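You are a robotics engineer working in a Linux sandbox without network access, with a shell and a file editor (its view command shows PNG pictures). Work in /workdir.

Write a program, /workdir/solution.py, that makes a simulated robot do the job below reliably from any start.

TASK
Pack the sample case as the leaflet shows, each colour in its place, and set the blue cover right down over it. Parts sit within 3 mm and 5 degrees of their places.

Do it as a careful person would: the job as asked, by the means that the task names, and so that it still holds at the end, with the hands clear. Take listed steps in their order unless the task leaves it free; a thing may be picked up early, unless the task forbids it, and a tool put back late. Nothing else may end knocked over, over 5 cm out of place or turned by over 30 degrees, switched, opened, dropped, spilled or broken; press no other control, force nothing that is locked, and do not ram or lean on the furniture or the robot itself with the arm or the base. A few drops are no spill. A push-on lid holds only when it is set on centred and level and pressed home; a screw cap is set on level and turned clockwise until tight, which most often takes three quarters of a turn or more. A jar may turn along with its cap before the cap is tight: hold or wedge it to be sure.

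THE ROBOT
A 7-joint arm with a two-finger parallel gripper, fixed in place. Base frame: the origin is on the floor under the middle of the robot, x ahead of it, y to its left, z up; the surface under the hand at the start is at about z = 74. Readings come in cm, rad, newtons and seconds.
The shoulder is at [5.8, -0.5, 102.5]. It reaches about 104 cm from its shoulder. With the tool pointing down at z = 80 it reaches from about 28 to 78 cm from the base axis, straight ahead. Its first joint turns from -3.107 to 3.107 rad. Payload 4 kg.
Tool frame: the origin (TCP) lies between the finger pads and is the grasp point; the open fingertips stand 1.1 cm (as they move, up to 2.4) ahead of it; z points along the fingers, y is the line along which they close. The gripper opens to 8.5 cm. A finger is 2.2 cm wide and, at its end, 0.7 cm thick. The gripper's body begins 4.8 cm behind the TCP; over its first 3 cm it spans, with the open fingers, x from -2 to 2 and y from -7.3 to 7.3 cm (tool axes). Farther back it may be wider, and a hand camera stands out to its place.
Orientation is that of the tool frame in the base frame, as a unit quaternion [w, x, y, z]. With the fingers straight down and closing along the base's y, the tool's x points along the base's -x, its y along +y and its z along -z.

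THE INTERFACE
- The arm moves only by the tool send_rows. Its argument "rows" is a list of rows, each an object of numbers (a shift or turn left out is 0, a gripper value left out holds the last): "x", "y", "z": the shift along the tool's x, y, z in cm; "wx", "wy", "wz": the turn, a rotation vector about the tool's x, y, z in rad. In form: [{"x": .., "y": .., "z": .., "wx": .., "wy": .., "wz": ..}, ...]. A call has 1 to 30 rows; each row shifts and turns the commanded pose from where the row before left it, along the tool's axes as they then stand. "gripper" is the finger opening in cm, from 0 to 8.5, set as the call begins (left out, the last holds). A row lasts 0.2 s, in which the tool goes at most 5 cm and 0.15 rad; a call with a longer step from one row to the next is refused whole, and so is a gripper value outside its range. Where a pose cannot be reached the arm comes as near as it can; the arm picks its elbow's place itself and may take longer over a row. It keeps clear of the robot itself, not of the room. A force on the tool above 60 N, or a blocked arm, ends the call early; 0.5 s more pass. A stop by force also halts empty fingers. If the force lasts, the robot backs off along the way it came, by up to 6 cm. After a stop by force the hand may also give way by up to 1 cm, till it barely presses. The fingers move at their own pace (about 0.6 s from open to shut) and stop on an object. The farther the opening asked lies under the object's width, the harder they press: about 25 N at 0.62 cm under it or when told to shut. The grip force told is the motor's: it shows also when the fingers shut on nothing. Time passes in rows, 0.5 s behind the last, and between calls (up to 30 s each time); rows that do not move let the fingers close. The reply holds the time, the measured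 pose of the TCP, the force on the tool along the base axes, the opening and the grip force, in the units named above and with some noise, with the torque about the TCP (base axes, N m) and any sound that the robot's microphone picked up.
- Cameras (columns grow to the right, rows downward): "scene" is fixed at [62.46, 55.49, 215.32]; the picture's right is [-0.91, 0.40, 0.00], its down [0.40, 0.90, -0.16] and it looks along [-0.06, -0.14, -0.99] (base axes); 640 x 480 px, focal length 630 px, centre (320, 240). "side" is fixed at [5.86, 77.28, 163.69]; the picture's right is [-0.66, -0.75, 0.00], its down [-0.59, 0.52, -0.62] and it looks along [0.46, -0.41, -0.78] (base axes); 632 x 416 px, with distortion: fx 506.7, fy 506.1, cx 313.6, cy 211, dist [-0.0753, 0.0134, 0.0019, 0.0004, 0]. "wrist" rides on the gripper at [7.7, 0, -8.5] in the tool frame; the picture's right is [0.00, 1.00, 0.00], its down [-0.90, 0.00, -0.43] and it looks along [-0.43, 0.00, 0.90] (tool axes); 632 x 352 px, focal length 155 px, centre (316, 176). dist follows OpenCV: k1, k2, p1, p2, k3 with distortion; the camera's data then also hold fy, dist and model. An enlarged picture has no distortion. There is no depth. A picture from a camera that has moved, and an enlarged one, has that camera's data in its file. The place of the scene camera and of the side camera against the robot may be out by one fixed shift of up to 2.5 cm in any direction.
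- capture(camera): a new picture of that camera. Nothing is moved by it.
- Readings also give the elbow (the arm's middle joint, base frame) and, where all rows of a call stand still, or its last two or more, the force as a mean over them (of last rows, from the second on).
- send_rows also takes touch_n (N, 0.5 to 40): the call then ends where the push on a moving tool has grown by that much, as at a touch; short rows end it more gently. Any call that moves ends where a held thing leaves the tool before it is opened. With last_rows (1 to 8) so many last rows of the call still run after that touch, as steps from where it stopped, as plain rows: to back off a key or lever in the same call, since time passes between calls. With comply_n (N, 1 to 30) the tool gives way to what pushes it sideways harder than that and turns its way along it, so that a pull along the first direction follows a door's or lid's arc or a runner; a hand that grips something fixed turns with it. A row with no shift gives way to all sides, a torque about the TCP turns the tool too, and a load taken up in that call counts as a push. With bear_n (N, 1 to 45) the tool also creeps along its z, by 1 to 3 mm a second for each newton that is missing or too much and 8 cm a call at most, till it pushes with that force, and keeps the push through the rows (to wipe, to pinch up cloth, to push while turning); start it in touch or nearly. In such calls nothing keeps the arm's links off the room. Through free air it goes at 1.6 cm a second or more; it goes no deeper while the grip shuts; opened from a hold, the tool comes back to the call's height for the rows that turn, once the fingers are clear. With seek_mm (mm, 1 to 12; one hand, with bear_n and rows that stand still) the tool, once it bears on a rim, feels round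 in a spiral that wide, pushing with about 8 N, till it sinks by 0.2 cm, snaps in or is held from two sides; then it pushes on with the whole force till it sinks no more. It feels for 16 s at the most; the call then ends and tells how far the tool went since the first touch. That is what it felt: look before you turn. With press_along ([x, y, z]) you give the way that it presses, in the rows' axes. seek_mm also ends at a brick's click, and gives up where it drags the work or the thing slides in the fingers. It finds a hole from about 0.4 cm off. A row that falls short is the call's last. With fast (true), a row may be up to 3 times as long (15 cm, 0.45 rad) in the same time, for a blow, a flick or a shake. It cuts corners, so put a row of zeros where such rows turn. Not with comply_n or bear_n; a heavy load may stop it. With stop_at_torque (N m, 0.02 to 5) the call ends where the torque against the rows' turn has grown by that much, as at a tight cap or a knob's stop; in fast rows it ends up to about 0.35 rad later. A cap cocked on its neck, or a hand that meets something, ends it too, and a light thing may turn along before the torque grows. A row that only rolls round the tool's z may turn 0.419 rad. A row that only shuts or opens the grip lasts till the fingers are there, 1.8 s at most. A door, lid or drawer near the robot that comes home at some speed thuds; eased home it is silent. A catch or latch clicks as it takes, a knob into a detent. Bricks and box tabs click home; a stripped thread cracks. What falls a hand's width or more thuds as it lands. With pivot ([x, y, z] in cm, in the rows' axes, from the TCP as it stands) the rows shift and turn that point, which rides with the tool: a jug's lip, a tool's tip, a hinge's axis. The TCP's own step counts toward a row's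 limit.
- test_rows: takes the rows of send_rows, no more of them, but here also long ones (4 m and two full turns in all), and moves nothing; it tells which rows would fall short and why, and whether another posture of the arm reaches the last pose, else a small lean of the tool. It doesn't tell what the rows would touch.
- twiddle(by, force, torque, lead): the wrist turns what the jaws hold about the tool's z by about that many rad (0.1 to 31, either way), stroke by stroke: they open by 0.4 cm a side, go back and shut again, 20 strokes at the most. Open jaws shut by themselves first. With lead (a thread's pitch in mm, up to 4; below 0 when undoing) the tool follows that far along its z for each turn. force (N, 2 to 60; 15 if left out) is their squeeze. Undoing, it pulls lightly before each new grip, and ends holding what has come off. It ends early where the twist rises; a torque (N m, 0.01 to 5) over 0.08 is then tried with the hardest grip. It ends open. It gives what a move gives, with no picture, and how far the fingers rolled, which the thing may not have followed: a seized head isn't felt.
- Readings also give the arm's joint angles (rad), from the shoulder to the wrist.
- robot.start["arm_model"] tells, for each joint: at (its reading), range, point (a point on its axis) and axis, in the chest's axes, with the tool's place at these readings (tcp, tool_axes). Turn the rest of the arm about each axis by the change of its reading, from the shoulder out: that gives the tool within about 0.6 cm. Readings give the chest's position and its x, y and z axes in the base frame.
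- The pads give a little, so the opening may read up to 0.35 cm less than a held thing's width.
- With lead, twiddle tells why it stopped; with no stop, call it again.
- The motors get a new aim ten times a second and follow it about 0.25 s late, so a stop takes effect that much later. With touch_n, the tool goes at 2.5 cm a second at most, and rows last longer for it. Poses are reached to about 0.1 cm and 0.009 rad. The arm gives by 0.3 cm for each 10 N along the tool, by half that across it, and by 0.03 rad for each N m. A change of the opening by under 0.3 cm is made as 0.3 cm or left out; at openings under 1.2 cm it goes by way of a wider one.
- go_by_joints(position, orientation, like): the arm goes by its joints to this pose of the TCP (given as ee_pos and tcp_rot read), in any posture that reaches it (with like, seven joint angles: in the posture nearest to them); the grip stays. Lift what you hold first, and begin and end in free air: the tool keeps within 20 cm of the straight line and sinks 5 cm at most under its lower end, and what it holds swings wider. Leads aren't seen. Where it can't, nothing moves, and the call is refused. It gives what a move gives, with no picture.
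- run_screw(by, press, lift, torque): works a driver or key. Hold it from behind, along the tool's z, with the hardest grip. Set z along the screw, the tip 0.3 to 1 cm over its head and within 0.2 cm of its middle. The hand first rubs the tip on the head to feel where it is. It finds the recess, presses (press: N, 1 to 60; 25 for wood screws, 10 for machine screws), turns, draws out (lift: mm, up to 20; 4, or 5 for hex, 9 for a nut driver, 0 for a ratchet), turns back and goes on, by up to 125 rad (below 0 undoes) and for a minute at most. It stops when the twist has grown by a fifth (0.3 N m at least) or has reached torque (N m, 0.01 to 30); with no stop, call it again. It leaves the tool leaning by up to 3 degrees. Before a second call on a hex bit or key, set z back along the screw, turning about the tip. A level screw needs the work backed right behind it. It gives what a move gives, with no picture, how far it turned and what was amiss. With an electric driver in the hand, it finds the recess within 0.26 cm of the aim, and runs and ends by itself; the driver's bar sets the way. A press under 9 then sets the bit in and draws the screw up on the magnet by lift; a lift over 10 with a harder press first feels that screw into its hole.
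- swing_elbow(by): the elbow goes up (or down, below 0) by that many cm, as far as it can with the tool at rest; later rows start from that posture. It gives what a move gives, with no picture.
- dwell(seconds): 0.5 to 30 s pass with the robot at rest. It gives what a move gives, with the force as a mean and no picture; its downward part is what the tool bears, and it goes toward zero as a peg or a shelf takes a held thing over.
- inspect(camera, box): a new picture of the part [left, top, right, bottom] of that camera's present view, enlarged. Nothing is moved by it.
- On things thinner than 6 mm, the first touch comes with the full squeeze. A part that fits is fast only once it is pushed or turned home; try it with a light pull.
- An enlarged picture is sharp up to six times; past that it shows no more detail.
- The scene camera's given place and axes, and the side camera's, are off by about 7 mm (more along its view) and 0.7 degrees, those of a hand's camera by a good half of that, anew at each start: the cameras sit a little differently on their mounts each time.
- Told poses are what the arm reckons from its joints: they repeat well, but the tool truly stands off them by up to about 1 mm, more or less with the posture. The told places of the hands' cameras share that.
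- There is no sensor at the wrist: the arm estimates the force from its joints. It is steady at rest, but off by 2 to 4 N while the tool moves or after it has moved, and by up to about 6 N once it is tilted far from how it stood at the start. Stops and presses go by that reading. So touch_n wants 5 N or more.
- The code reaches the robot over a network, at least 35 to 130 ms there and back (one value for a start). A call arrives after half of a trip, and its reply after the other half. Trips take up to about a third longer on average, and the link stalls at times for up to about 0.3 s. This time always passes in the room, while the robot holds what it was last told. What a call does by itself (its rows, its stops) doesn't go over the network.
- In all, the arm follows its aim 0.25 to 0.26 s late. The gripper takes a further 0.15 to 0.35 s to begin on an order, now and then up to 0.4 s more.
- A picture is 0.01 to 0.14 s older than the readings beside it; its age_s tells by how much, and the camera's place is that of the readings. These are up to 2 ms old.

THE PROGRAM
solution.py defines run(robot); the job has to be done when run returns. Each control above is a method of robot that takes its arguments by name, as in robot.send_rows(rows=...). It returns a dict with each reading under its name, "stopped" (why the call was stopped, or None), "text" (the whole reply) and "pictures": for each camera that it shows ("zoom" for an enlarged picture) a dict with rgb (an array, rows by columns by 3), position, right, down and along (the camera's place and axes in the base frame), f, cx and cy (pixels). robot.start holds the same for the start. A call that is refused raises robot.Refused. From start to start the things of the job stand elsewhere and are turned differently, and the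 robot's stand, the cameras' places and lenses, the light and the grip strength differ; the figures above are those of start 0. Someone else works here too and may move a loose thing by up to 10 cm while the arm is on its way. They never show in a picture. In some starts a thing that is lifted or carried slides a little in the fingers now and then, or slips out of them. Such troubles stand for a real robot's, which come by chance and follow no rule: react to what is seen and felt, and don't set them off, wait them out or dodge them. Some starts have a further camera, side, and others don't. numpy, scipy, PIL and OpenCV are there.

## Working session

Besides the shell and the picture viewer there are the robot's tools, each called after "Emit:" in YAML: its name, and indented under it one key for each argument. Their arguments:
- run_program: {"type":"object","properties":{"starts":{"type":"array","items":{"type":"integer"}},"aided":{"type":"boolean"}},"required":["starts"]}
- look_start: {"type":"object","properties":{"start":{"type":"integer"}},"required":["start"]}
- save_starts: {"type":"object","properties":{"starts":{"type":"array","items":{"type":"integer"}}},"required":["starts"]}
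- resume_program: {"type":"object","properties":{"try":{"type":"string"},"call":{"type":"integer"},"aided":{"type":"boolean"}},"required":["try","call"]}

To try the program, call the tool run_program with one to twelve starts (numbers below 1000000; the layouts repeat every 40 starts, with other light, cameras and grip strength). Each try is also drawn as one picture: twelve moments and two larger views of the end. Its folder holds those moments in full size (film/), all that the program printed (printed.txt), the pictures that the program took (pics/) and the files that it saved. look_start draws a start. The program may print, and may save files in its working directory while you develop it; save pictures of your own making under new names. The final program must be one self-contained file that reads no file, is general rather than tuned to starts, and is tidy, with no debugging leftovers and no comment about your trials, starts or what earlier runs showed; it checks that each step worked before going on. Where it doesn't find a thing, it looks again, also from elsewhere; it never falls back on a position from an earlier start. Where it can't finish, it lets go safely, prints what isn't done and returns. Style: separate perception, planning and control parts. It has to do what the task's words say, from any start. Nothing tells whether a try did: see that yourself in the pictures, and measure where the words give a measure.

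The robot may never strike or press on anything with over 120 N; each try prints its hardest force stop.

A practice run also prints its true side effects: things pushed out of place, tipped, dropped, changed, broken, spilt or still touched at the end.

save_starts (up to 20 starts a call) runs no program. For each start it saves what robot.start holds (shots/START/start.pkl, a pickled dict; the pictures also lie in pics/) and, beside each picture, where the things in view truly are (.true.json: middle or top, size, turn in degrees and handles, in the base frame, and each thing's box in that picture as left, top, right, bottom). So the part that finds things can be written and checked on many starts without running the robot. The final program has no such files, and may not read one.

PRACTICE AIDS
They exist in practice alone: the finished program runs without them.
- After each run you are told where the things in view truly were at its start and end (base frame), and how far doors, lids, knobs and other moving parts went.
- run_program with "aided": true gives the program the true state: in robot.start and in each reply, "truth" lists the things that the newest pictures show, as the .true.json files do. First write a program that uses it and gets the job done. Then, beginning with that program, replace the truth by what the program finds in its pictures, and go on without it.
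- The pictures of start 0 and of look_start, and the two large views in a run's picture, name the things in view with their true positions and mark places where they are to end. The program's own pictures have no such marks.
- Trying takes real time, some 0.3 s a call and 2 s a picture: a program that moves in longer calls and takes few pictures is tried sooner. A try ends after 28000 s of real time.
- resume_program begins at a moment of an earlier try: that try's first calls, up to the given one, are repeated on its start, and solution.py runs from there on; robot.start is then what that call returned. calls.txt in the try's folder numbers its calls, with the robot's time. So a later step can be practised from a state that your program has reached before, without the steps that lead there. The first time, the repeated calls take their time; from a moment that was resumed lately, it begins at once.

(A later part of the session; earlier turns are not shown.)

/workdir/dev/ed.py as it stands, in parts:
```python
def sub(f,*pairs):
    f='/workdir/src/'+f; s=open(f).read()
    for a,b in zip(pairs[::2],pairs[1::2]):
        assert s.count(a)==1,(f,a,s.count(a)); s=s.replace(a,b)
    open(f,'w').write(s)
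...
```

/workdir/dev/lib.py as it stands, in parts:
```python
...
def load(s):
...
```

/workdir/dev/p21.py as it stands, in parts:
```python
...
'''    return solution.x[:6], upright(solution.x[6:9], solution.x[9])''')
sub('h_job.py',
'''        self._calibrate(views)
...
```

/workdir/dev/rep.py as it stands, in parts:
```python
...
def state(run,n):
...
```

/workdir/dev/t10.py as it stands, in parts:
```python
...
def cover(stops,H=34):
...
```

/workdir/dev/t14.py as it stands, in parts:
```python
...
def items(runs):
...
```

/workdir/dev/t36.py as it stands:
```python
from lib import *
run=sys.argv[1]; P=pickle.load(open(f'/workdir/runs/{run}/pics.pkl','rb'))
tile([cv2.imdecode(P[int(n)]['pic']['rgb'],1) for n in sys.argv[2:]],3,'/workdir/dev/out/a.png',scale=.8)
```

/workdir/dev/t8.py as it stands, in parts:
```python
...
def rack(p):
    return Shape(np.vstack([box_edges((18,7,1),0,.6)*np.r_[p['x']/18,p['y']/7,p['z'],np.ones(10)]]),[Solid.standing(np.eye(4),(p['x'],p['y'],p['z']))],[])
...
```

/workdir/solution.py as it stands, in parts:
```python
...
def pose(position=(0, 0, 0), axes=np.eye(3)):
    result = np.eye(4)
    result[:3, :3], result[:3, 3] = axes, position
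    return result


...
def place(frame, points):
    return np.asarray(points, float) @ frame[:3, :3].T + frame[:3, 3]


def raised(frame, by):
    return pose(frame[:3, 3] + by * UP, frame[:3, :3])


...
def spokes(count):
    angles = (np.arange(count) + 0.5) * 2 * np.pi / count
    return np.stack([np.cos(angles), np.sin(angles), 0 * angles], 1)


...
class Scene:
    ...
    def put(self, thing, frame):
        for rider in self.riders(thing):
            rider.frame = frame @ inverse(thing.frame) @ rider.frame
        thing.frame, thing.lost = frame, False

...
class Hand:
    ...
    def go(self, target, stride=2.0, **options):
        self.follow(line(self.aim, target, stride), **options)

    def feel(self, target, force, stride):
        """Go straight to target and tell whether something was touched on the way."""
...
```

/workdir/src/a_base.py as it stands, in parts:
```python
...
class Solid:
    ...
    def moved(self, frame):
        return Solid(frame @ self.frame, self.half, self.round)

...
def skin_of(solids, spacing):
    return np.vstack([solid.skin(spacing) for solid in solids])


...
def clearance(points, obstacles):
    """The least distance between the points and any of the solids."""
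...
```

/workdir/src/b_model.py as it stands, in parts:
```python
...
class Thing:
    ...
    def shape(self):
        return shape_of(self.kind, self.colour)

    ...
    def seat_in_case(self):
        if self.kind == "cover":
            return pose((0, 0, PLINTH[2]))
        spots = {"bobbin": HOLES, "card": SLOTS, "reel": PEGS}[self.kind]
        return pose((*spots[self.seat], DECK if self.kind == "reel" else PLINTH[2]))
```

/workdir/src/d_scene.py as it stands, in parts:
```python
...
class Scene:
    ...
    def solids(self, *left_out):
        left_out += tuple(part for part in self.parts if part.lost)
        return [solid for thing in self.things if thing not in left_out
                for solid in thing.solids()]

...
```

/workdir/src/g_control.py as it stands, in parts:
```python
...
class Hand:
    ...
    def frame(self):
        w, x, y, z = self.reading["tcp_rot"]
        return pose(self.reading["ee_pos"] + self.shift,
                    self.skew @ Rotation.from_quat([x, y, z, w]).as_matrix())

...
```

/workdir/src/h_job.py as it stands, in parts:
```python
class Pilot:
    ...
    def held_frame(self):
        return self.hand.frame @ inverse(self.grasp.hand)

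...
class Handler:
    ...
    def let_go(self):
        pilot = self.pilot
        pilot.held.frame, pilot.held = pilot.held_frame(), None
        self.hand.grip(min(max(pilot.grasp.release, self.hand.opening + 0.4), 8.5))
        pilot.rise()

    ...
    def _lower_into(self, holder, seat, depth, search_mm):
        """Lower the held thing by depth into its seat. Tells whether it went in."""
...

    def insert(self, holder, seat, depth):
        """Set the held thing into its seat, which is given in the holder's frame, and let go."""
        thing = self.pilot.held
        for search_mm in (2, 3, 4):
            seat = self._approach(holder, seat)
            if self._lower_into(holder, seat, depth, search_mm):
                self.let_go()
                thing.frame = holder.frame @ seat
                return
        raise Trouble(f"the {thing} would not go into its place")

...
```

```bash
cd /workdir && cat src/g_control.py; cat dev/trace.py
```

```text
# =============================================================================
# Control
# =============================================================================


class Hand:
    """Moves the tool and takes pictures. Keeps track of the pose that was last commanded."""
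    ROW_KEYS = ("x", "y", "z", "wx", "wy", "wz")

    def __init__(self, robot, arm):
        self.robot, self.arm = robot, arm
        self.reading = robot.start
        self.mount_error = np.zeros(6)
        # The camera's told pose is finer than the tool's; the tool's is kept in step with it.
        self.shift, self.skew = np.zeros(3), np.eye(3)
        self.aim = self.frame
        self.lens = robot.start["pictures"]["wrist"]
        self.size = np.array(self.lens["rgb"].shape[1::-1])
        self.window = [int(v) for v in np.tile(self.size, 2) * (0.25, 0.06, 0.75, 0.56)]

    @property
    def frame(self):
        w, x, y, z = self.reading["tcp_rot"]
        return pose(self.reading["ee_pos"] + self.shift,
                    self.skew @ Rotation.from_quat([x, y, z, w]).as_matrix())

    @property
    def opening(self):
        return float(np.clip(self.reading["width"], 0.0, 8.5))

    def elbow_up(self):
        apart = wrap(self.reading["joint angles"] - self.arm.joints(self.frame)[0])
        return np.abs(apart).max() < 1.0

    def _rows(self, frames):
        return [dict(zip(self.ROW_KEYS, map(float, step_between(a, b))))
                for a, b in zip([self.aim, *frames], frames)]

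    def _send(self, frames, **options):
        self.reading = self.robot.send_rows(rows=self._rows(frames), **options)
        if self.reading["stopped"]:
            self.aim = self.frame
        else:
            self.aim = frames[-1]
        if "left the tool" in (self.reading["stopped"] or ""):
            raise Trouble("what the fingers held has slipped out")
        return self.reading["stopped"]

    def _settle_aim(self):
        error = step_between(self.aim, self.frame)
        astray = np.linalg.norm(error[:3]) > 0.4 or np.linalg.norm(error[3:]) > 0.03
        self.aim = nudged(self.aim, error * (1.0 if astray else 0.4))
        if np.linalg.norm(error[:3]) > 1.5:
            raise Trouble("the arm fell short")

    def can_follow(self, frames):
        frames = frames[::-1][::int(np.ceil(len(frames) / 30))][::-1]
        return "would fall short" not in self.robot.test_rows(rows=self._rows(frames))["text"]

    def follow(self, frames, **options):
        """Go through frames in free air."""
        for first in range(0, len(frames), 30):
            stopped = self._send(frames[first:first + 30], **options)
            if stopped:
                raise Trouble(stopped)
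            if first + 30 >= len(frames) or np.abs(self.aim - self.frame).max() > 1.5:
                self._settle_aim()

    def go(self, target, stride=2.0, **options):
        self.follow(line(self.aim, target, stride), **options)

    def feel(self, target, force, stride):
        """Go straight to target and tell whether something was touched on the way."""
        start = self.aim
        frames = line(start, target, stride)
        for first in range(0, len(frames), 30):
            if self._send(frames[first:first + 30], touch_n=force):
                way = unit(target[:3, 3] - start[:3, 3])
                gone = (self.frame[:3, 3] - start[:3, 3]) @ way
                self.aim = pose(start[:3, 3] + gone * way, target[:3, :3])
                if np.linalg.norm(self.aim[:3, 3] - self.frame[:3, 3]) > 0.3:
                    self.aim = self.frame
                return True
        if np.abs(self.aim - self.frame).max() < 0.15:
            self._settle_aim()
        return False

    def seek(self, force, width_mm):
        """Bear down, and feel round in a spiral till the held thing sinks into its seat."""
        self._send([self.aim] * 3, bear_n=force, seek_mm=width_mm,
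                   press_along=(-UP @ self.aim[:3, :3]).tolist())
        self.aim = self.frame

    def wait(self, seconds):
        self.reading = self.robot.dwell(seconds=seconds)

    def grip(self, opening):
        self._send([self.aim], gripper=float(opening))

    def swing_to(self, target):
        """Go to target by the joints, which also brings the elbow up. Tells whether it could."""
        x, y, z, w = Rotation.from_matrix(self.skew.T @ target[:3, :3]).as_quat()
        try:
            self.reading = self.robot.go_by_joints(
                position=(target[:3, 3] - self.shift).tolist(),
                orientation=[float(w), float(x), float(y), float(z)],
                like=self.arm.joints(target)[0].tolist())
        except self.robot.Refused:
            return False
        self.aim = target
        self._settle_aim()
        if self.reading["stopped"]:
            raise Trouble(self.reading["stopped"])
        return True

    def picture(self, points=None, box=None):
        """A picture from the hand camera, enlarged to the points or the box if given."""
        if points is not None:
            box = self._box_round(points)
        if box is None:
            picture = self.robot.capture(camera="wrist")["pictures"]["wrist"]
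        else:
            picture = self.robot.inspect(camera="wrist", box=box)["pictures"]["zoom"]
        view = View(picture, self.mount_error, self.opening)
        before = self.frame
        shift, skew = view.hand[:3, 3] - before[:3, 3], (view.hand @ inverse(before))[:3, :3]
        self.shift, self.skew = self.shift + shift, skew @ self.skew
        self.aim = pose(self.aim[:3, 3] + shift, skew @ self.aim[:3, :3])
        return view

    def _box_round(self, points):
        lens, size = self.lens, self.size
        local = place(inverse(nudged(self.frame @ MOUNT, self.mount_error)), points)
        pixels = [lens["cx"], lens["cy"]] + lens["f"] * local[:, :2] / np.maximum(local[:, 2:], 0.1)
        low, high = np.clip(pixels.min(0) - 5, 0, size), np.clip(pixels.max(0) + 5, 0, size)
        extent = size * np.clip(((high - low) / size).max(), 1 / 6, 1)
        corner = np.clip((low + high - extent) / 2, 0, size - extent)
        return [int(round(v)) for v in (*corner, *(corner + extent))]




# ---------------- development trace (not part of the final program) ----------------
import pickle,time,traceback,io,sys,warnings; warnings.filterwarnings('ignore',message='Gimbal')
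np.set_printoptions(precision=3,suppress=True,linewidth=200)
_T=open('trace.txt','w'); _PICS=[]; _S={'truth':{},'t':0,'packer':None,'n':0}
def _log(*a): print(*a,file=_T,flush=True)
def _tname(t): return {'bobbin':f'{t.colour} silk bobbin','card':f'{t.colour} wool card','reel':f'{t.colour} braid reel','case':'sample case','cover':'case cover'}.get(t.kind)
def _terr(t):
    tr=_S['truth'].get(_tname(t))
    if tr is None or t.frame is None: return ''
    h={'bobbin':2.6,'card':2.8,'reel':1.0,'case':2.5,'cover':4.6}[t.kind]
    return f"truth-err {place(t.frame,(0,0,h))-tr['centre']} tilt {tr['tilt']}"
_View=View
class View(_View):
    def __init__(s,picture,mount_error=np.zeros(6),opening=None):
        _View.__init__(s,picture,mount_error,opening); s.n=len(_PICS); P=_S['packer']
        _PICS.append(dict(pic={k:(cv2.imencode('.png',v)[1] if k=='rgb' else v) for k,v in picture.items()},mount=mount_error,opening=opening,fits=[],truth=dict(_S['truth']),
            things=[(t.kind,t.colour,t.frame,t.seat,t.packed) for t in P.scene.things],table=P.scene.table,held=P.pilot.held and (str(P.pilot.held),P.pilot.grasp.__dict__)))
        _log(f'  picture {s.n} zoom {s.focal/155:.1f}')
def _wrap(cls,name,show):
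    f=getattr(cls,name)
    def g(self,*a,**k):
        t0=time.process_time()
        r=f(self,*a,**k); show(self,a,k,r,time.process_time()-t0); return r
    setattr(cls,name,g)
def _pre(cls,name,show):
    f=getattr(cls,name)
    def g(self,*a,**k): show(self,a,k); return f(self,*a,**k)
    setattr(cls,name,g)
_q=lambda r:'FAIL' if not r else f'sup {r.support:.2f} view {r.in_view:.2f} col {r.colour:.2f}'
_fit=fit
def fit(views,shape,frame,spread,others=(),reach=.4,anchor=None):
    r=_fit(views,shape,frame,spread,others,reach,anchor); _S['last']=r
    for v in views:
        p,_,_,seen=v.outline(shape.moved(r.frame),[*others,*v.screens]); _PICS[v.n]['fits'].append((v.project(p[seen]).astype('f2'),r.support))
    return r
_wrap(Scene,'search',lambda s,a,k,r,t:_log('  search',a[1],_q(r),_terr(a[1]) if r else '',f'{t:.1f}s'))
def _confirm(f):
    def g(s,view,thing,*a,**k):
        b=thing.frame; r=f(s,view,thing,*a,**k); _log(' ',f.__name__,thing,'' if r else 'FAIL',_q(_S['last']),step_between(b,thing.frame) if r else '',_terr(thing)); return r
    return g
Scene.confirm=_confirm(Scene.confirm); Scene.refine=_confirm(Scene.refine)
_wrap(Scene,'search_fallen',lambda s,a,k,r,t:_log('  fallen',a[1],_q(r),_terr(a[1]) if r else '',f'lean {lean_of(r.frame):.2f}' if r else '',f'{t:.1f}s'))
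_wrap(Scene,'in_hand',lambda s,a,k,r,t:_log('  in_hand',a[1],_q(r),step_between(a[0].hand@inverse(a[2].hand),r.frame),_terr(Thing(a[1].kind,a[1].colour,r.frame)),f'{t:.1f}s'))
_wrap(Scene,'read_leaflet',lambda s,a,k,r,t:_log('  leaflet',r,[(str(p),p.seat) for p in s.parts]))
_gr=lambda r:r and f"cost {r[0].cost:.2f} (array([{np.degrees(hand_angles(r[0].hand)[0]):.0f}, {np.degrees(hand_angles(r[0].hand)[1]):.0f}, 0])) {r[0].contact} w{r[0].width}"
_wrap(Planner,'stopover',lambda s,a,k,r,t:_log('STOPOVER',a[0],_gr(r),r and (r[2][:3,3],round(lean_of(r[2]),1)),f'{t:.1f}s'))
_wrap(Planner,'transfer',lambda s,a,k,r,t:_log('PLAN',a[0],_gr(r) or 'cost inf ',f'{t:.1f}s'))
_cal=calibrate
def calibrate(*a): r=_cal(*a); _log('calibrate',r and (r[0],r[1][:3,3],r[2:])); return r
def _sent(s,a,k,r,t):
    R=s.reading; e=step_between(a[0][-1],s.frame); e=np.r_[a[0][-1][:3,:3]@e[:3],a[0][-1][:3,:3]@e[3:]]
    _log(f"    #{_S['n']} t{R['time']:.1f} rows {len(a[0])} {({x:y for x,y in k.items() if x!='press_along'}) or ''} at {s.frame[:3,3].round(2)} err {e} F {np.round(R['wrist_force'],1)} w {R['width']}",(r or '')[:70],*[l for l in R['text'].split('\n') if 'sound' in l.lower() or 'heard' in l.lower()])
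_wrap(Hand,'_send',_sent)
_wrap(Hand,'swing_to',lambda s,a,k,r,t:_log('    swing',r,s.frame[:3,3],s.reading['joint angles']))
_wrap(Hand,'can_follow',lambda s,a,k,r,t:r or _log('    cannot follow'))
_wrap(Scene,'seated',lambda s,a,k,r,t:_log('  seated',a[1],r,_q(_S['last']),step_between(s.case.frame@a[1].seat_in_case(),a[1].frame),_terr(a[1])))
for _c,_n in product((Handler,Scout),('take','insert','let_go','find_again','survey','read_leaflet','set_down','free_hand','check_packed','check_bulky','straighten')):
    if hasattr(_c,_n): _pre(_c,_n,lambda s,a,k,n=_n:_log(n.upper(),*[x for x in a if isinstance(x,Thing)]))
_pre(Job,'__init__',lambda s,a,k:_S.update(packer=s))
_pre(Trouble,'__init__',lambda s,a,k:_log('TROUBLE',*a))
class _Robot:
    def __init__(s,r): s._r=r
    def __getattr__(s,n):
        f=getattr(s._r,n)
        if not callable(f) or n=='Refused': return f
        def g(**k):
            r=f(**k); _S['n']+=1
            if r.get('truth') and r.get('pictures'): _S['truth']={t['name']:t for t in r['truth']}
            return r
        return g
_run=run
def run(robot):
    t0=time.time()
    try: _run(_Robot(robot))
    except Exception: _log(traceback.format_exc()); print(traceback.format_exc()[-300:])
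    finally: pickle.dump(_PICS,open('pics.pkl','wb')); _log('END real',round(time.time()-t0),'cpu',round(time.process_time()))
```

```bash
cd /workdir && python3 - <<'E'
import pickle,glob,numpy as np,cv2
P=pickle.load(open('runs/022_start510/pics.pkl','rb'))
for n in (69,70,71,72):
    print(n,{k:(v['centre'],v['tilt'],v.get('turn')) for k,v in P[n]['truth'].items() if k in('case cover','sample case')})
print(P[72]['truth']['case cover'])
ims=[cv2.imdecode(P[n]['pic']['rgb'],1)[:,:,::-1] for n in (69,70,71,72)]
print([i.shape for i in ims])
cv2.imwrite('dev/out/a.png',np.vstack([np.hstack(ims[:2]),np.hstack(ims[2:])]))
for r in sorted(glob.glob('runs/02[0-2]_start*')):
    try: P=pickle.load(open(r+'/pics.pkl','rb'))
    except Exception as e: continue
    t=P[-1]['truth']
    if 'case cover' in t and 'sample case' in t:
        print(r,np.round(np.subtract(t['case cover']['centre'],t['sample case']['centre']),2),t['case cover']['tilt'])
E
```

```text
69 {'sample case': ([67.5, 22.4, 76.5], 0, None), 'case cover': ([50.3, 5.7, 87.1], 0, None)}
70 {'sample case': ([67.5, 22.4, 76.5], 0, None), 'case cover': ([67.5, 22.4, 81.8], 0, None)}
71 {'sample case': ([67.5, 22.4, 76.5], 0, None), 'case cover': ([67.5, 22.4, 80.0], 1, None)}
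72 {'sample case': ([67.5, 22.4, 76.5], 0, None), 'case cover': ([67.5, 22.4, 80.0], 1, None)}
{'name': 'case cover', 'centre': [67.5, 22.4, 80.0], 'size': [25.3, 16.1, 9.2], 'yaw': -50.0, 'tilt': 1, 'foot_top_z': [75.2, 84.7]}
[(352, 632, 3), (352, 632, 3), (352, 632, 3), (352, 632, 3)]
runs/020_start12 [0.1 0.  3.3] 0
runs/020_start13 [0.1 0.  3.3] 0
runs/020_start27 [0.  0.  3.3] 0
runs/020_start34 [0.1 0.1 3.3] 0
runs/020_start37 [ 5.6 33.9  2.1] 0
runs/020_start39 [0.  0.  3.3] 0
runs/021_start136 [0.1 0.  3.3] 0
runs/021_start177 [0.  0.  3.3] 0
runs/021_start218 [0.1 0.  3.3] 0
runs/021_start259 [0.1 0.  3.3] 0
runs/021_start301 [0.  0.1 3.3] 0
runs/021_start342 [0.1 0.  3.3] 0
runs/021_start54 [0.  0.  3.3] 0
runs/021_start77 [ 5.6 33.9  2.1] 0
runs/021_start95 [ 8.3 34.5  2.1] 0
runs/022_start259 [0.1 0.  3.3] 0
runs/022_start383 [0.  0.1 3.3] 0
runs/022_start424 [0.  0.1 3.3] 0
runs/022_start469 [ 0.  -0.1  3.3] 0
runs/022_start510 [0.  0.  3.5] 1
runs/022_start552 [0.  0.  3.3] 0
runs/022_start593 [0.  0.  3.3] 0
runs/022_start635 [0.1 0.1 3.3] 0
runs/022_start676 [-0.1  0.   3.3] 0
runs/022_start718 [0.1 0.  3.3] 0
runs/022_start77 [0.  0.  3.3] 0
runs/022_start95 [0.1 0.1 3.3] 0
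```

View /workdir/dev/out/a.png

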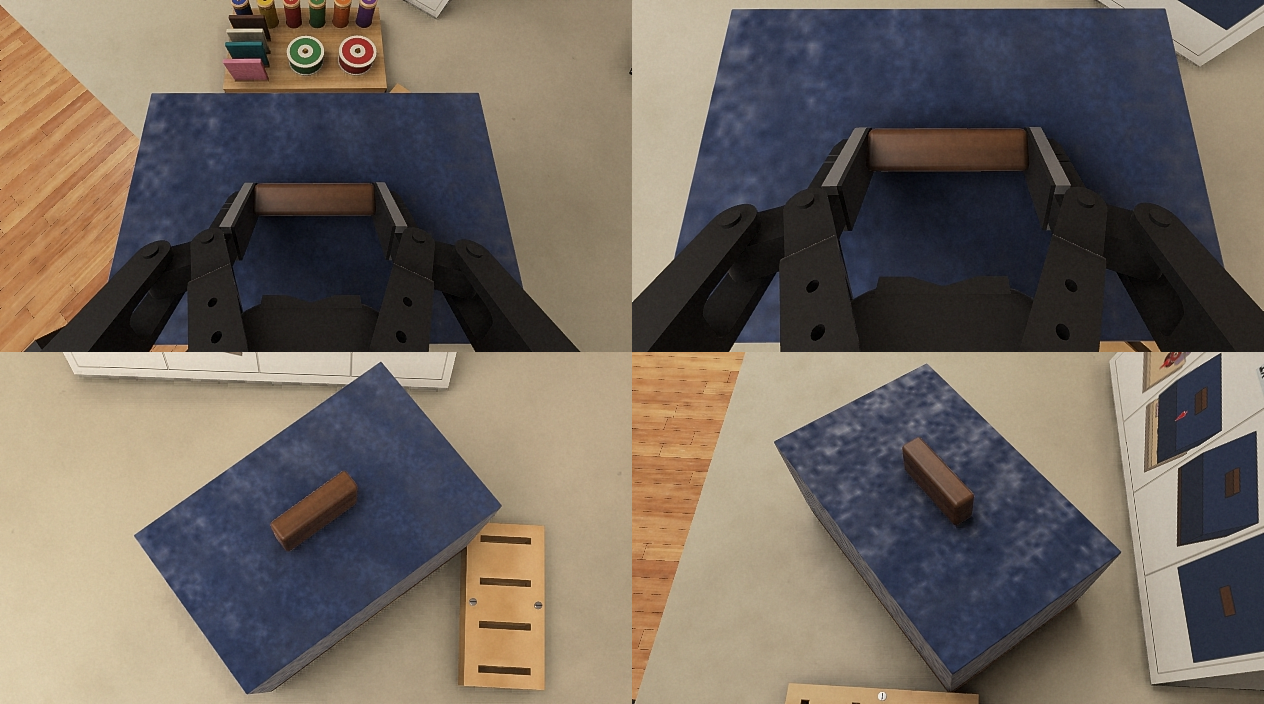

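```bash
cd /workdir && cat dev/rep.py; cat dev/ed.py; cat dev/build.sh; for r in runs/022_start*; do echo == $r; grep -n "STRAIGHTEN" $r/trace.txt | while IFS=: read n rest; do c=$(echo $rest | awk '{print $2}'); b=$(head -n $n $r/trace.txt | grep "seated $c card" | tail -1 | sed 's/.*\[\(.*\)\] truth-err.*tilt/\1 tilt/'); a=$(tail -n +$n $r/trace.txt | grep "seated $c card" | head -1 | sed 's/.*\[\(.*\)\] truth-err.*tilt/\1 tilt/'); echo "$c | $b -> $a"; done; done
```

```text
# rebuild the program's state at a saved picture
from mock import *
def state(run,n):
    P=pickle.load(open(f'/workdir/runs/{run}/pics.pkl','rb')); p=P[n]; s=int(run.split('start')[1])%40
    def view(n):
        q=P[n]; pic=dict(q['pic']); pic['rgb']=cv2.imdecode(pic['rgb'],1); return View(pic,q['mount'],q['opening'])
    st=pickle.load(open(f'/workdir/shots/{s}/start.pkl','rb'))
    J=Job(type('R',(),dict(start=st,Refused=KeyError))); J.hand.J=J; sc=J.scene; sc.table=p['table']
    known={(k,c):(f,seat,packed) for k,c,f,seat,packed in p['things']}
    for t in sc.things:
        t.frame,t.seat,t.packed=known.get((t.kind,t.colour),(None,None,False)); t.lost=t.frame is None
    v=view(n); J.hand.aim=v.hand; J.hand.op=p['opening']; J.hand.rows=1
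    sc.area=ConvexHull(np.vstack([f[:2,3]+d for k,c,f,*_ in P[13]['things'] if f is not None for d in ((3,3),(-3,-3),(3,-3),(-3,3))])).equations
    if p['held']: J.pilot.held=next(t for t in sc.things if str(t)==p['held'][0]); J.pilot.grasp=Grasp(**p['held'][1])
    return J,sc,view,P
def thing(sc,name): return next(t for t in sc.things if str(t)==name)
def sub(f,*pairs):
    f='/workdir/src/'+f; s=open(f).read()
    for a,b in zip(pairs[::2],pairs[1::2]):
        assert s.count(a)==1,(f,a,s.count(a)); s=s.replace(a,b)
    open(f,'w').write(s)
def cut(f,a,b,new):
    f='/workdir/src/'+f; s=open(f).read(); i=s.index(a); j=s.index(b,i) if b else len(s)
    open(f,'w').write(s[:i]+new+s[j:])
#!/bin/bash
# usage: build.sh [extra files...]
cd /workdir; cat src/*.py "$@" > solution.py; python3 -c "import ast;ast.parse(open('/workdir/solution.py').read())" && wc -l solution.py
== runs/022_start259
== runs/022_start383
teal | -0.002 -0.097 -0.063 -0.101 -0.002 -0.009 tilt 5 -> -0.009  0.009 -0.043  0.005 -0.002 -0.008 tilt 0
brown | -0.008 -0.09  -0.045 -0.081 -0.003 -0.017 tilt 4 ->  0.036  0.004 -0.023  0.014  0.    -0.016 tilt 0
== runs/022_start424
== runs/022_start469
cream |  0.106 -0.075  0.104 -0.096  0.005  0.001 tilt 5 -> 0.106 0.047 0.114 0.023 0.003 0.008 tilt 0
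== runs/022_start510
teal | -0.026 -0.057 -0.073 -0.085 -0.007 -0.011 tilt 5 ->  0.023 -0.032 -0.088 -0.063 -0.002 -0.01  tilt 4
teal |  0.023 -0.032 -0.088 -0.063 -0.002 -0.01  tilt 4 ->  0.036 -0.006 -0.066 -0.046 -0.002 -0.011 tilt 3
== runs/022_start552
cream |  0.006 -0.119 -0.07  -0.113  0.    -0.002 tilt 5 ->  0.005 -0.104 -0.106 -0.108 -0.004  0.002 tilt 5
cream |  0.005 -0.104 -0.106 -0.108 -0.004  0.002 tilt 5 ->  0.049  0.099  0.033  0.087 -0.004 -0.003 tilt 4
cream |  0.049  0.099  0.033  0.087 -0.004 -0.003 tilt 4 ->  0.004 -0.021  0.017 -0.002 -0.008 -0.006 tilt 0
== runs/022_start593
teal |  0.036 -0.042  0.01  -0.086  0.004 -0.011 tilt 5 ->  0.026  0.037  0.042 -0.001  0.003 -0.005 tilt 0
brown |  0.025 -0.025  0.013 -0.095 -0.    -0.005 tilt 5 ->  0.001 -0.004 -0.028 -0.005  0.    -0.003 tilt 0
== runs/022_start635
== runs/022_start676
brown |  0.05  -0.044 -0.031 -0.094 -0.001 -0.01  tilt 5 ->  0.04  -0.004 -0.037  0.043  0.001 -0.011 tilt 3
== runs/022_start718
== runs/022_start77
== runs/022_start95
cream |  0.036 -0.104  0.005 -0.105  0.003 -0.003 tilt 5 -> -0.009  0.029  0.002 -0.005  0.002 -0.007 tilt 0
```

```bash
cd /workdir && cat src/e_plan.py src/f_grasp.py
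```

```text
# =============================================================================
# Planning
# =============================================================================


class Arm:
    """Reach and joint angles of the arm, reckoned with its elbow up."""
    LOW = np.array([-2.9, -2.0, -1.0, 0.33, -2.0, 0.25, -2.85])
    HIGH = np.array([2.9, 2.0, 1.0, 2.42, 2.0, 1.95, 2.85])

    def __init__(self, start):
        model = start["arm_model"]
        joints = np.array(model["point"])
        self.shoulder = np.array([*joints[0, :2], joints[1, 2]]) + start["chest position"]
        self.upper = np.linalg.norm(joints[3] - joints[1])
        self.fore = np.linalg.norm(joints[5] - joints[3])
        self.hand = np.linalg.norm(joints[5] - model["tcp"])

    def polar(self, point):
        x, y = point[:2] - self.shoulder[:2]
        return np.hypot(x, y), np.arctan2(y, x)

    def point(self, radius, azimuth, height):
        return np.array([self.shoulder[0] + radius * np.cos(azimuth),
                         self.shoulder[1] + radius * np.sin(azimuth), height])

    def drawn_in(self, frame, most, least=0.0):
        radius, azimuth = self.polar(frame[:3, 3])
        return pose(self.point(np.clip(radius, least, most), azimuth, frame[2, 3]), frame[:3, :3])

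    def joints(self, frames):
        frames = np.asarray(frames).reshape(-1, 4, 4)
        tool_y, tool_z = frames[:, :3, 1], frames[:, :3, 2]
        wrist = frames[:, :3, 3] - self.hand * tool_z - self.shoulder
        span = np.linalg.norm(wrist, axis=1)
        swing = np.arctan2(wrist[:, 1], wrist[:, 0])
        elbow = np.arccos(np.clip((span ** 2 - self.upper ** 2 - self.fore ** 2)
                                  / (2 * self.upper * self.fore), -1, 1))
        lift = np.arccos(wrist[:, 2] / span) - np.arctan2(self.fore * np.sin(elbow),
                                                          self.upper + self.fore * np.cos(elbow))
        slope = lift + elbow
        forearm = np.stack([np.sin(slope) * np.cos(swing), np.sin(slope) * np.sin(swing),
                            np.cos(slope)], 1)
        sideways = np.stack([-np.sin(swing), np.cos(swing), 0 * swing], 1)
        bend = np.arccos(np.clip((forearm * tool_z).sum(1), -1, 1))
        hinge = unit(np.cross(forearm, tool_z))
        twist = np.arctan2((np.cross(hinge, sideways) * forearm).sum(1), (hinge * sideways).sum(1))
        roll = np.arctan2((np.cross(hinge, tool_y) * tool_z).sum(1), -(hinge * tool_y).sum(1))
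        return np.stack([swing, lift, 0 * swing, elbow, twist, bend, roll], 1)

    def ease(self, frames):
        """The least room that any joint has left at any of the frames; below 0 is out of reach."""
        return self.eases(frames).min()

    def eases(self, frames):
        joints = self.joints(frames)
        return np.minimum(joints - self.LOW, self.HIGH - joints).min(1)

    def follows(self, frames, slack=0.12):
        jumps = np.abs(np.diff(self.joints(frames), axis=0))
        eases = self.eases(frames)
        return eases.min() > min(-slack, eases[0] - 0.01, eases[-1] - 0.01) and (jumps < 1.0).all()


@cache
def finger_skin(opening):
    return skin_of(finger_solids(opening), 0.75)


@cache
def body_skin(opening):
    return skin_of(body_solids(opening) + CAMERA_SOLIDS, 1.6)


def hand_skin(opening):
    opening = round(opening, 1)
    return np.vstack([finger_skin(opening)[::3], body_skin(opening)])


def line(start, end, stride, twist=0.12):
    """Frames along the straight way from start (left out) to end."""
    step = step_between(start, end)
    count = int(np.ceil(max(np.linalg.norm(step[:3]) / stride,
                            np.linalg.norm(step[3:]) / twist, 1)))
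    return [nudged(start, step * i / count) for i in range(1, count + 1)]


def eased(start, end):
    """Frames along the straight way from start to end, in small steps at first."""
    step = step_between(start, end)
    length, gone, frames = np.linalg.norm(step[:3]), 0.0, []
    while gone < length:
        gone = min(gone + np.clip(0.5 * gone, 0.4, 2.0), length)
        frames.append(nudged(start, step * gone / length))
    return frames


def aloft(frame, skin, floor):
    """The frame, raised if need be until all of skin is above floor."""
    return raised(frame, max(0.0, floor - frame[2, 3] - (skin @ frame[2, :3]).min()))


def headroom(points, obstacles, table):
    """How far the points may sink and still pass over the table and the obstacles near them."""
    room = points[:, 2].min() - table - 2.0
    for solid in obstacles:
        heights = corners_of([solid])[:, 2]
        spare = points[:, 2] - heights.max() - 1.0
        low = points[spare < room] * (1, 1, 0)
        near = np.min([solid.distance(low + height * UP)
                       for height in np.linspace(heights.min(), heights.max(), 3)], axis=0) < 2.0
        room = spare[spare < room][near].min(initial=room)
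    return room


def skimming(frames, heights):
    """The frames at the heights, but raised where that makes for gentle climbs in good time."""
    steps = np.arange(len(frames))
    apart = np.maximum(np.abs(steps - steps[:, None]) - 1, 0)
    return [raised(frame, height - frame[2, 3])
            for frame, height in zip(frames, (heights - 2.5 * apart).max(1))]


def sweeps(arm, start, end):
    """The ways round the shoulder from start to end: one for each sense of the wrist's turn."""
    first, last = (np.array([*arm.polar(f[:3, 3]), f[2, 3], *hand_angles(f)]) for f in (start, end))
    change = last - first
    change[3] = wrap(change[3])
    for spin in (change[3], change[3] - np.copysign(2 * np.pi, change[3])):
        change[3] = spin
        length = np.linalg.norm([change[0], change[1] * max(first[0], last[0]), change[2]])
        count = int(np.ceil(max(length / 3.0, np.linalg.norm(change[3:]) / 0.11, 1)))
        states = [first + change * i / count for i in range(1, count + 1)]
        yield [pose(arm.point(*state[:3]), hand_axes(*state[3:])) for state in states]


def routes(arm, start, end, skin, obstacles, floor):
    """Lists of frames that lead round the shoulder from start to end, with skin above floor.

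    The direct way comes first, then those nearer to the shoulder, then those with the hand upright.
    """
    floor = min(floor, place(start, skin)[:, 2].min())

    def detour(frame, limit, levelled):
        if levelled:
            frame = pose(frame[:3, 3], hand_axes(hand_angles(frame)[0], 0))
        return aloft(arm.drawn_in(frame, limit, 36 if levelled else 0), skin, floor)

    def through(stops):
        frames = [start]
        for stop in stops:
            if np.abs(stop - frames[-1]).max() > 1e-6:
                ways = ([aloft(frame, skin, floor) for frame in way]
                        for way in sweeps(arm, frames[-1], stop))
                way = next((way for way in ways if arm.follows([frames[-1], *way])), None)
                if way is None:
                    return None
                frames += way
        return frames[1:] or [end]

    needed = min(1.2, min(clearance(place(frame, skin), obstacles) for frame in (start, end)) - 0.2)
    radius = max(arm.polar(frame[:3, 3])[0] for frame in (start, end))
    for levelled, limit in product((False, True), (200, 72, 66, 60, 52, 44)):
        if limit == 200 or limit < radius:
            frames = through([detour(start, limit, levelled), detour(end, limit, levelled), end])
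            if frames and clearance(np.array([place(f, skin) for f in frames]), obstacles) > needed:
                yield frames


def viewpoints(arm, points, distance, obstacles, floor, facing=UP, spin=np.pi):
    """Hand frames, best first, from which the hand camera has a clear view of the points.

    The camera is to stand about distance from them in the direction facing. spin is the
    wanted yaw of the hand, counted from the way out from the shoulder.
    """
    middle = points.mean(0)
    azimuth = arm.polar(middle)[1]
    options = []
    for swivel, tilt, slope in product(np.radians(np.arange(-165, 166, 15)),
                                       np.radians(np.arange(-70, 31, 10)), (-0.65, -0.4, -0.15)):
        frame = pose(axes=hand_axes(azimuth + np.pi + swivel, tilt))
        sight = (frame @ MOUNT)[:3, :3] @ unit(np.array([0, slope, 1]))
        frame[:3, 3] = middle - distance * sight - place(frame, MOUNT[:3, 3])
        local = place(inverse(frame @ MOUNT), points)
        slopes = local[:, :2] / np.maximum(local[:, 2:], 1e-2)
        cut_off = (np.abs(slopes[:, 0]) > 1.5) | (slopes[:, 1] < -1.05) | (slopes[:, 1] > 0.14)
        options.append((3 * cut_off.mean() + np.linalg.norm(sight + facing)
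                        + 0.3 * abs(np.pi + swivel - spin) + 0.2 * abs(slope + 0.4), frame))
    skin = hand_skin(8.5)
    for _, frame in sorted(options, key=lambda option: option[0]):
        shell = place(frame, skin)
        if (arm.ease(frame) > 0.05 and shell[:, 2].min() > floor
                and clearance(shell, obstacles) > 3.0):
            yield frame


@dataclass(eq=False)
class Grasp:
    """A way to hold a thing. hand is the hand's frame in the thing's frame."""
    hand: np.ndarray
    contact: np.ndarray     # the point of the thing that lies between the pads
    width: float
    approach: float         # the opening on the way to the thing
    release: float          # the opening to let go with
    cost: float


@dataclass
class Grip:
    """A family of grasps with the pads on the same two faces of a thing."""
    axes: np.ndarray        # the turn from the thing's frame to one where the pads close along y
    width: float
    approach: float
    release: float
    bites: tuple            # heights of the contact, each with how far the fingertips pass it
    cost: float = 0.0
    tilts: range = None     # in degrees; for things that have fallen over
    shifts: tuple = (0.0,)  # of the contact, along x


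ACROSS, EDGEWAYS, END_TO_END = np.eye(3), turn(np.pi / 2 * UP), ON_ITS_SIDE
UPRIGHT, FROM_THE_SIDE, ALL_ROUND = range(-70, 31, 5), range(-120, -59, 15), range(-180, 180, 15)
HANDLE_BITES = ((8.2, 0.85), (8.45, 0.6), (8.6, 0.4))
GRIPS = {
    "bobbin": [Grip(ACROSS, 2.6, 4.6, 3.3, ((4.0, 1.3), (4.0, 0.7), (3.7, 0.3))),
               Grip(ACROSS, 2.5, 3.4, 3.4, ((2.6, 0.9), (2.6, 0.4), (4.1, 0.6)), 4.0, FROM_THE_SIDE),
               Grip(END_TO_END, 5.2, 6.2, 6.2, ((2.6, 0.9), (2.6, 0.2)), 5.0, range(1), (0, 0.8))],
    "reel": [Grip(ACROSS, 5.4, 7.2, 6.1, ((1.2, 0.8), (1.4, 0.6), (1.6, 0.4))),
             Grip(ACROSS, 5.4, 6.0, 6.0, ((1.6, 0.4),), 3.0, shifts=(0, -0.7, 0.7))],
    "card": [Grip(ACROSS, 0.7, 2.3, 1.25, ((4.7, 0.9), (4.8, 0.5))),
             Grip(EDGEWAYS, 5.0, 6.6, 5.7, ((4.5, 1.0), (4.3, 0.4), (3.9, -0.4), (3.7, -0.7)), 3.0),
             Grip(EDGEWAYS, 5.0, 5.7, 5.7, ((3.3, 0.1), (5.1, 0.1), (0.8, 0.1)), 8.0, ALL_ROUND),
             Grip(END_TO_END, 5.6, 6.3, 6.3, ((2.8, 0.1),), 9.0, ALL_ROUND, (0, -2.0, 2.0))],
    "cover": [Grip(ACROSS, 1.8, 4.2, 3.2, HANDLE_BITES),
              Grip(EDGEWAYS, 7.0, 8.5, 8.2, HANDLE_BITES, 0.6)]}
HOVER = 9.0
ROOMY, TIGHT = 0.05, -0.45      # the least room for the hand: as a rule, and as a last resort


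@cache
def grasps_of(kind):
    grasps = []
    for grip in GRIPS[kind]:
        for (rank, (height, bite)), tilt, shift in product(enumerate(grip.bites),
                                                           grip.tilts or UPRIGHT, grip.shifts):
            axes, contact = grip.axes @ hand_axes(0, np.radians(tilt)), np.array([shift, 0, height])
            slant = 0 if grip.tilts else (abs(tilt) / 40) ** 1.5 * (1 + (tilt > 0))
            grasps.append(Grasp(pose(contact - (fingertip(grip.width) - bite) * axes[:, 2], axes),
                                contact, grip.width, grip.approach, grip.release,
                                grip.cost + 0.35 * rank + slant + 0.3 * abs(shift)))
    return sorted(grasps, key=lambda grasp: grasp.cost)


def centred(hold, grasp):
    """A thing's frame in the hand's frame, as the closing pads will leave it."""
    planned = inverse(grasp.hand)
    contact = place(hold, grasp.contact) * (1, 0, 1)
    squared = np.cross(hold[:3, :3] @ planned[1, :3], (0, 1, 0))
    axes = turn(squared) @ hold[:3, :3]
    return pose(contact - axes @ grasp.contact, axes)


class Planner:
    """Chooses how to hold a thing so that it can be both picked up and set down."""

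    def __init__(self, arm, scene):
        self.arm, self.scene = arm, scene
        self.failed = []                        # hand frames in which a thing could not be taken

    def _room(self, hand, grasp, thing_frame, thing, picking):
        """The least gap that the fingers and the hand leave, on their way down and closing."""
        table, others = self.scene.table, self.scene.solids(thing, *self.scene.covered_by(thing))
        own = [solid.moved(thing_frame) for solid in thing.shape.solids]
        opening = grasp.approach if picking else grasp.release
        tips = place(hand, finger_skin(grasp.width))
        fingers, body = place(hand, finger_skin(opening)), place(hand, body_skin(opening))
        below = min(tips[:, 2].min() - table + 0.1, (body[:, 2].min() - table) / 3)
        if below < 0.3:
            return 3 * below - 0.9
        falling = np.vstack([fingers + lift * UP for lift in (0, 1.5, 3)])
        if (picking and thing.kind == "cover" and own[0].distance(tips).min() < 0.2
                or clearance(falling, own) < (0.1 if picking else -0.1)):
            return -1.0
        beside = [solid for solid in others if solid.frame[2, 3] > table + DECK + 0.5]
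        low = [solid for solid in others if solid.frame[2, 3] <= table + DECK + 0.5]
        return min(clearance(np.vstack([tips, falling]), beside),
                   3 * clearance(np.vstack([tips, falling]), low) - 0.4,
                   clearance(np.vstack([body, body + HOVER * UP]), others + own) - 0.4)

    def best_stance(self, thing, grasp, frames, least_room, picking=False):
        """Of the thing's frames, the one where the hand takes the grasp most easily: cost, frame."""
        hands = np.array(frames) @ grasp.hand
        above = hands + pose(HOVER * UP) - np.eye(4)
        eases = np.minimum(self.arm.eases(hands), self.arm.eases(above))
        costs = (3 * np.maximum(0.3 - eases, 0) + 0.08 * np.abs(self.arm.joints(hands)[:, 6])
                 + 1.5 * np.arccos(np.clip(-hands[:, 2, 2], -1, 1)) ** 4 + 8 * hands[:, 2, 1] ** 2)
        for failed in self.failed if picking else ():
            costs += 3 * ((np.linalg.norm(hands[:, :3, 3] - failed[:3, 3], axis=1) < 1.5)
                          & (np.abs(hands[:, :3, 1] @ failed[:3, 1]) > 0.85))
        best = np.inf, None
        for k in np.argsort(costs):
            if eases[k] > -0.1 and abs(hands[k, 2, 1]) < 0.65 and costs[k] < best[0]:
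                room = self._room(hands[k], grasp, frames[k], thing, picking)
                cost = costs[k] + 1.2 * np.exp(-room / 0.5)
                if room > least_room and cost < best[0]:
                    best = cost, frames[k]
        return best

    def vantage(self, thing, grasp, holder, over):
        """A hand frame at or near over from which the camera sees holder past the held thing."""
        load = [solid.moved(inverse(grasp.hand)) for solid in thing.shape.solids]
        screens = load + finger_solids(grasp.width) + body_solids(grasp.width)[:6]
        skin = np.vstack([skin_of(load, 3.0), hand_skin(grasp.width)])
        base = holder.solids()[0]
        ticks = np.linspace(-0.9, 0.9, 9)
        face = place(base.frame, base.half * lattice(ticks, ticks, [1]))
        enough = 0.7 if thing is self.scene.cover else 0.25
        options = [(-1.0, over)]
        shifts = np.vstack([np.zeros(3), *(reach * spokes(12) for reach in (7, 14, 19, 24))])
        for lift, shift in product((0, 4, 8), shifts):
            frame = pose(over[:3, 3] + shift + lift * UP, over[:3, :3])
            detour = 0.01 * np.linalg.norm(shift) + 0.025 * lift
            if not detour or self.arm.ease(frame) > 0 and clearance(
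                    place(frame, skin), self.scene.leaflet.solids()) > 2:
                points = place(inverse(frame), face)
                local = place(inverse(MOUNT), points)
                seen = (np.abs(local[:, :2]) < (1.9, 1.1) * local[:, 2:]).all(1)
                for solid in screens:
                    seen &= ~solid.hides(MOUNT[:3, 3], points, 0.3)
                options.append((min(seen.mean(), enough) - detour, frame))
        return max(options, key=lambda option: option[0])[1]

    def transfer(self, thing, goal, room):
        """The cheapest grasp that brings a thing straight to goal, and the thing's frame for it."""
        starts, goals = equivalents(thing.kind, thing.frame, True), equivalents(thing.kind, goal)
        least, best = np.inf, None
        for grasp in grasps_of(thing.kind):
            if grasp.cost < least:
                taking, taken = self.best_stance(thing, grasp, starts, room, picking=True)
                if grasp.cost + taking < least:
                    cost = grasp.cost + taking + self.best_stance(thing, grasp, goals, room)[0]
                    if cost < least:
                        least, best = cost, (grasp, taken, None)
        return best

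    def _free_spots(self, thing):
        """The handiest few spots of the table with room for the thing: its frames at each."""
        scene, picked = self.scene, []
        others = scene.solids(thing)
        for rest, period in RESTS[thing.kind][:1 if thing.kind == "reel" else None]:
            skin, spots = place(rest, skin_of(thing.shape.solids, 3.0)), []
            for radius, azimuth in product(range(40, 80, 4), np.arange(-2, 2, 0.08)):
                spot, rooms = self.arm.point(radius, azimuth, scene.table), {}
                for yaw in np.arange(0, max(period, 0.1), np.pi / 8):
                    points = place(upright(spot, yaw), skin)
                    if (points[:, :2] @ scene.area[:, :2].T + scene.area[:, 2] < 0).all():
                        rooms[yaw] = clearance(points, others)
                frames = [upright(spot, yaw) @ rest for yaw in rooms if rooms[yaw] > 2.0]
                if frames:
                    spots.append((abs(radius - 57) / 5 - min(max(rooms.values()), 8), spot, frames))
            spots.sort(key=lambda entry: entry[0])
            for _ in range(6):
                if spots:
                    picked.append(spots[0][2])
                    spots = [e for e in spots if np.linalg.norm(e[1] - spots[0][1]) > 8]
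        return picked

    def parking(self, thing, grasp, held):
        """The thing's frame at a free spot, for setting it down: at rest, or else just as held."""
        spots = self._free_spots(thing)
        for spot in spots:
            frames = [f for frame in spot for f in equivalents(thing.kind, frame, True)]
            frame = self.best_stance(thing, grasp, frames, TIGHT)[1]
            if frame is not None:
                return frame
        skin = np.vstack([corners_of(thing.shape.solids), place(grasp.hand, hand_skin(grasp.width))])
        for spot in spots:
            frame = aloft(pose(spot[0][:3, 3] - 20 * UP, held[:3, :3]), skin, self.scene.table)
            if self.arm.ease(frame @ grasp.hand) > -0.1:
                return frame
        raise Trouble(f"there is no room to set the {thing} down")

    def fingertips_on(self, card):
        """A hand frame that puts the shut fingertips on the middle of a standing card's top."""
        standing = upright(card.frame[:3, 3], yaw_of(card.frame))
        for grasp, frame in product(grasps_of("card"), equivalents("card", standing)):
            axes = (frame @ grasp.hand)[:3, :3]
            tips = finger_skin(0.0) @ axes.T
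            lowest = tips[tips[:, 2] < tips[:, 2].min() + 0.01].mean(0)
            hand = pose(place(card.frame, 2 * card.middle) - lowest, axes)
            if grasp.width < 1 and self.arm.ease([hand, raised(hand, HOVER)]) > 0:
                return hand
        raise Trouble(f"the {card} is out of reach")

    def _usable(self, thing, grasps, frames, room, picking=False):
        """Those of the grasps that suit the thing in one of the frames: cost, grasp and frame."""
        frames = [f for frame in frames for f in equivalents(thing.kind, frame, True)]
        for before, grasp, *_ in grasps:
            cost, frame = self.best_stance(thing, grasp, frames, room, picking)
            if frame is not None:
                yield before + cost, grasp, frame

    def stopover(self, thing, goal, room):
        """A move to a free spot that leads on to goal: the grasp, and the thing's two frames.

        If that is too much for a thing that has fallen over, it leads on to standing it up.
        """
        def cheapest(options):
            return sorted(options, key=lambda option: option[0])

        grasps, spots = [(g.cost, g) for g in grasps_of(thing.kind)], self._free_spots(thing)
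        takings = cheapest(self._usable(thing, grasps, [thing.frame], room, True))
        fallen = abs(thing.frame[2, 2]) < 0.95
        for goals in [[goal], sum(spots[:2], [])][:1 + fallen] if takings and spots else ():
            settings = cheapest(self._usable(thing, grasps, goals, room))
            if not settings:
                break
            for spot in spots:
                ways = []
                for frame in spot:
                    there = next(self._usable(thing, takings, [frame], room), None)
                    onward = next(self._usable(thing, settings, [frame], room, True), None)
                    if there and onward:
                        ways.append((there[0] + onward[0], there[1], frame))
                if ways:
                    _, grasp, frame = cheapest(ways)[0]
                    return grasp, next(t[2] for t in takings if t[1] is grasp), frame
        return None

    def next_move(self, thing, direct=True):
        """The grasp, the thing's frame for it, and a stopover if it cannot go straight home."""
        goal = self.scene.case.frame @ thing.seat_in_case()
        for room in (ROOMY, TIGHT):
            move = direct and self.transfer(thing, goal, room) or self.stopover(thing, goal, room)
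            if move:
                return move
        return None
```

```bash
cd /workdir/dev && cat > t37.py <<'E'
from rep import *
import glob,os
for r in sorted(glob.glob('/workdir/runs/02[0-2]_start*')):
    P=pickle.load(open(r+'/pics.pkl','rb'))
    J,sc,view,P=state(os.path.basename(r),len(P)-1)
    skin=skin_of([s.moved(sc.case.frame@sc.cover.seat_in_case()) for s in sc.cover.shape.solids],0.4)
    L=open(r+'/trace.txt').read().split('TAKE cover')
    zs=''
    if len(L)>1:
        import re
        a=re.findall(r"'gripper': 0.0} at \[\s*\S+\s+\S+\s+([\d.]+)",L[-1]); b=re.findall(r"at \[\s*\S+\s+\S+\s+([\d.]+)[^\n]*\nLET_GO",L[-1])
        if a and b: zs=round(float(b[0])-float(a[0]),2)
    print(os.path.basename(r),round(clearance(skin,sc.rack.solids()),2),round(clearance(skin,sc.leaflet.solids()),2),zs)
E
python3 t37.py
```

```text
020_start12 2.51 8.15 1.3
020_start13 4.76 10.0 1.26
020_start27 5.01 7.4 1.74
020_start34 5.38 10.0 1.2
020_start37 10.0 10.0 
020_start39 9.59 3.25 1.26
021_start136 10.0 10.0 1.67
021_start177 4.94 7.78 1.3
021_start218 4.5 10.0 1.13
021_start259 0.04 10.0 1.27
021_start301 4.96 6.91 1.16
021_start342 4.22 10.0 1.18
021_start54 2.39 10.0 1.22
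021_start77 10.0 10.0 
021_start95 10.0 10.0 
022_start259 0.08 10.0 1.48
022_start383 10.0 10.0 1.22
022_start424 3.53 4.35 1.11
022_start469 1.38 10.0 1.21
022_start510 0.11 6.25 1.39
022_start552 3.26 6.33 1.2
022_start593 2.24 8.52 1.22
022_start635 8.79 3.14 1.17
022_start676 1.96 10.0 1.76
022_start718 10.0 7.9 1.18
022_start77 10.0 10.0 1.16
022_start95 2.75 10.0 1.16
```

```bash
cd /workdir/dev && cat > p23.py <<'E'
from ed import *
sub('h_job.py',
'''    def insert(self, holder, seat, depth):
''','''    def _draw_clear(self):
        """Draw the case by its cover off the rack, if they touch: the rim could rest on that."""
        hand, scene, rack = self.hand, self.scene, self.scene.rack.solids()
        skin = place(self.pilot.held_frame(), skin_of(scene.cover.shape.solids, 0.5))
        if clearance(skin, rack) < 0.5:
            shift = pose(max(0.8 * spokes(12), key=lambda way: clearance(skin + way, rack)))
            hand.go(shift @ raised(hand.aim, 0.15), 0.2)
            hand.feel(raised(hand.aim, -1.5), 8, 0.11)
            scene.put(scene.case, shift @ scene.case.frame)

    def insert(self, holder, seat, depth):
''',
'''            if self._lower_into(holder, seat, depth, search_mm):
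                self.let_go()
''','''            if self._lower_into(holder, seat, depth, search_mm):
                if thing is self.scene.cover:
                    self._draw_clear()
                self.let_go()
''')
E
python3 p23.py; cd ..; dev/build.sh; awk 'length>100{print FILENAME": "FNR": "length}' src/*.py; python3 -m pyflakes solution.py 2>&1 | head; python3 - <<'E'
import ast,re
s=open('/workdir/solution.py').read(); t=ast.parse(s)
names=set()
for n in ast.walk(t):
    if isinstance(n,(ast.FunctionDef,ast.ClassDef)): names.add(n.name)
    if isinstance(n,ast.Name) and isinstance(n.ctx,ast.Store): names.add(n.id)
    if isinstance(n,ast.Attribute) and isinstance(n.ctx,ast.Store): names.add(n.attr)
    if isinstance(n,ast.alias): names.add(n.asname or n.name)
    if isinstance(n,ast.arg): names.add(n.arg)
print([n for n in names if len(re.findall(r'\b'+re.escape(n)+r'\b',s))<2])
for f in ast.walk(t):
    if isinstance(f,ast.FunctionDef):
        st={n.id for n in ast.walk(f) if isinstance(n,ast.Name) and isinstance(n.ctx,ast.Store)}|{a.arg for a in f.args.args}
        ld={n.id for n in ast.walk(f) if isinstance(n,ast.Name) and isinstance(n.ctx,ast.Load)}
        u=st-ld-{'_','self','cls'}
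        if u: print(f.name,u)
E
```

```text
2346 solution.py
src/b_model.py: 139: 102
src/b_model.py: 152: 102
src/c_view.py: 93: 102
src/d_scene.py: 102: 101
src/d_scene.py: 106: 102
src/d_scene.py: 208: 102
src/d_scene.py: 334: 104
src/d_scene.py: 430: 113
src/f_grasp.py: 30: 101
src/f_grasp.py: 95: 101
src/f_grasp.py: 180: 101
src/h_job.py: 101: 101
src/h_job.py: 115: 101
src/h_job.py: 295: 101
src/h_job.py: 334: 101
src/h_job.py: 374: 101
src/h_job.py: 467: 102
src/h_job.py: 528: 101
python3.13: No module named pyflakes
['__str__', '__add__']
```

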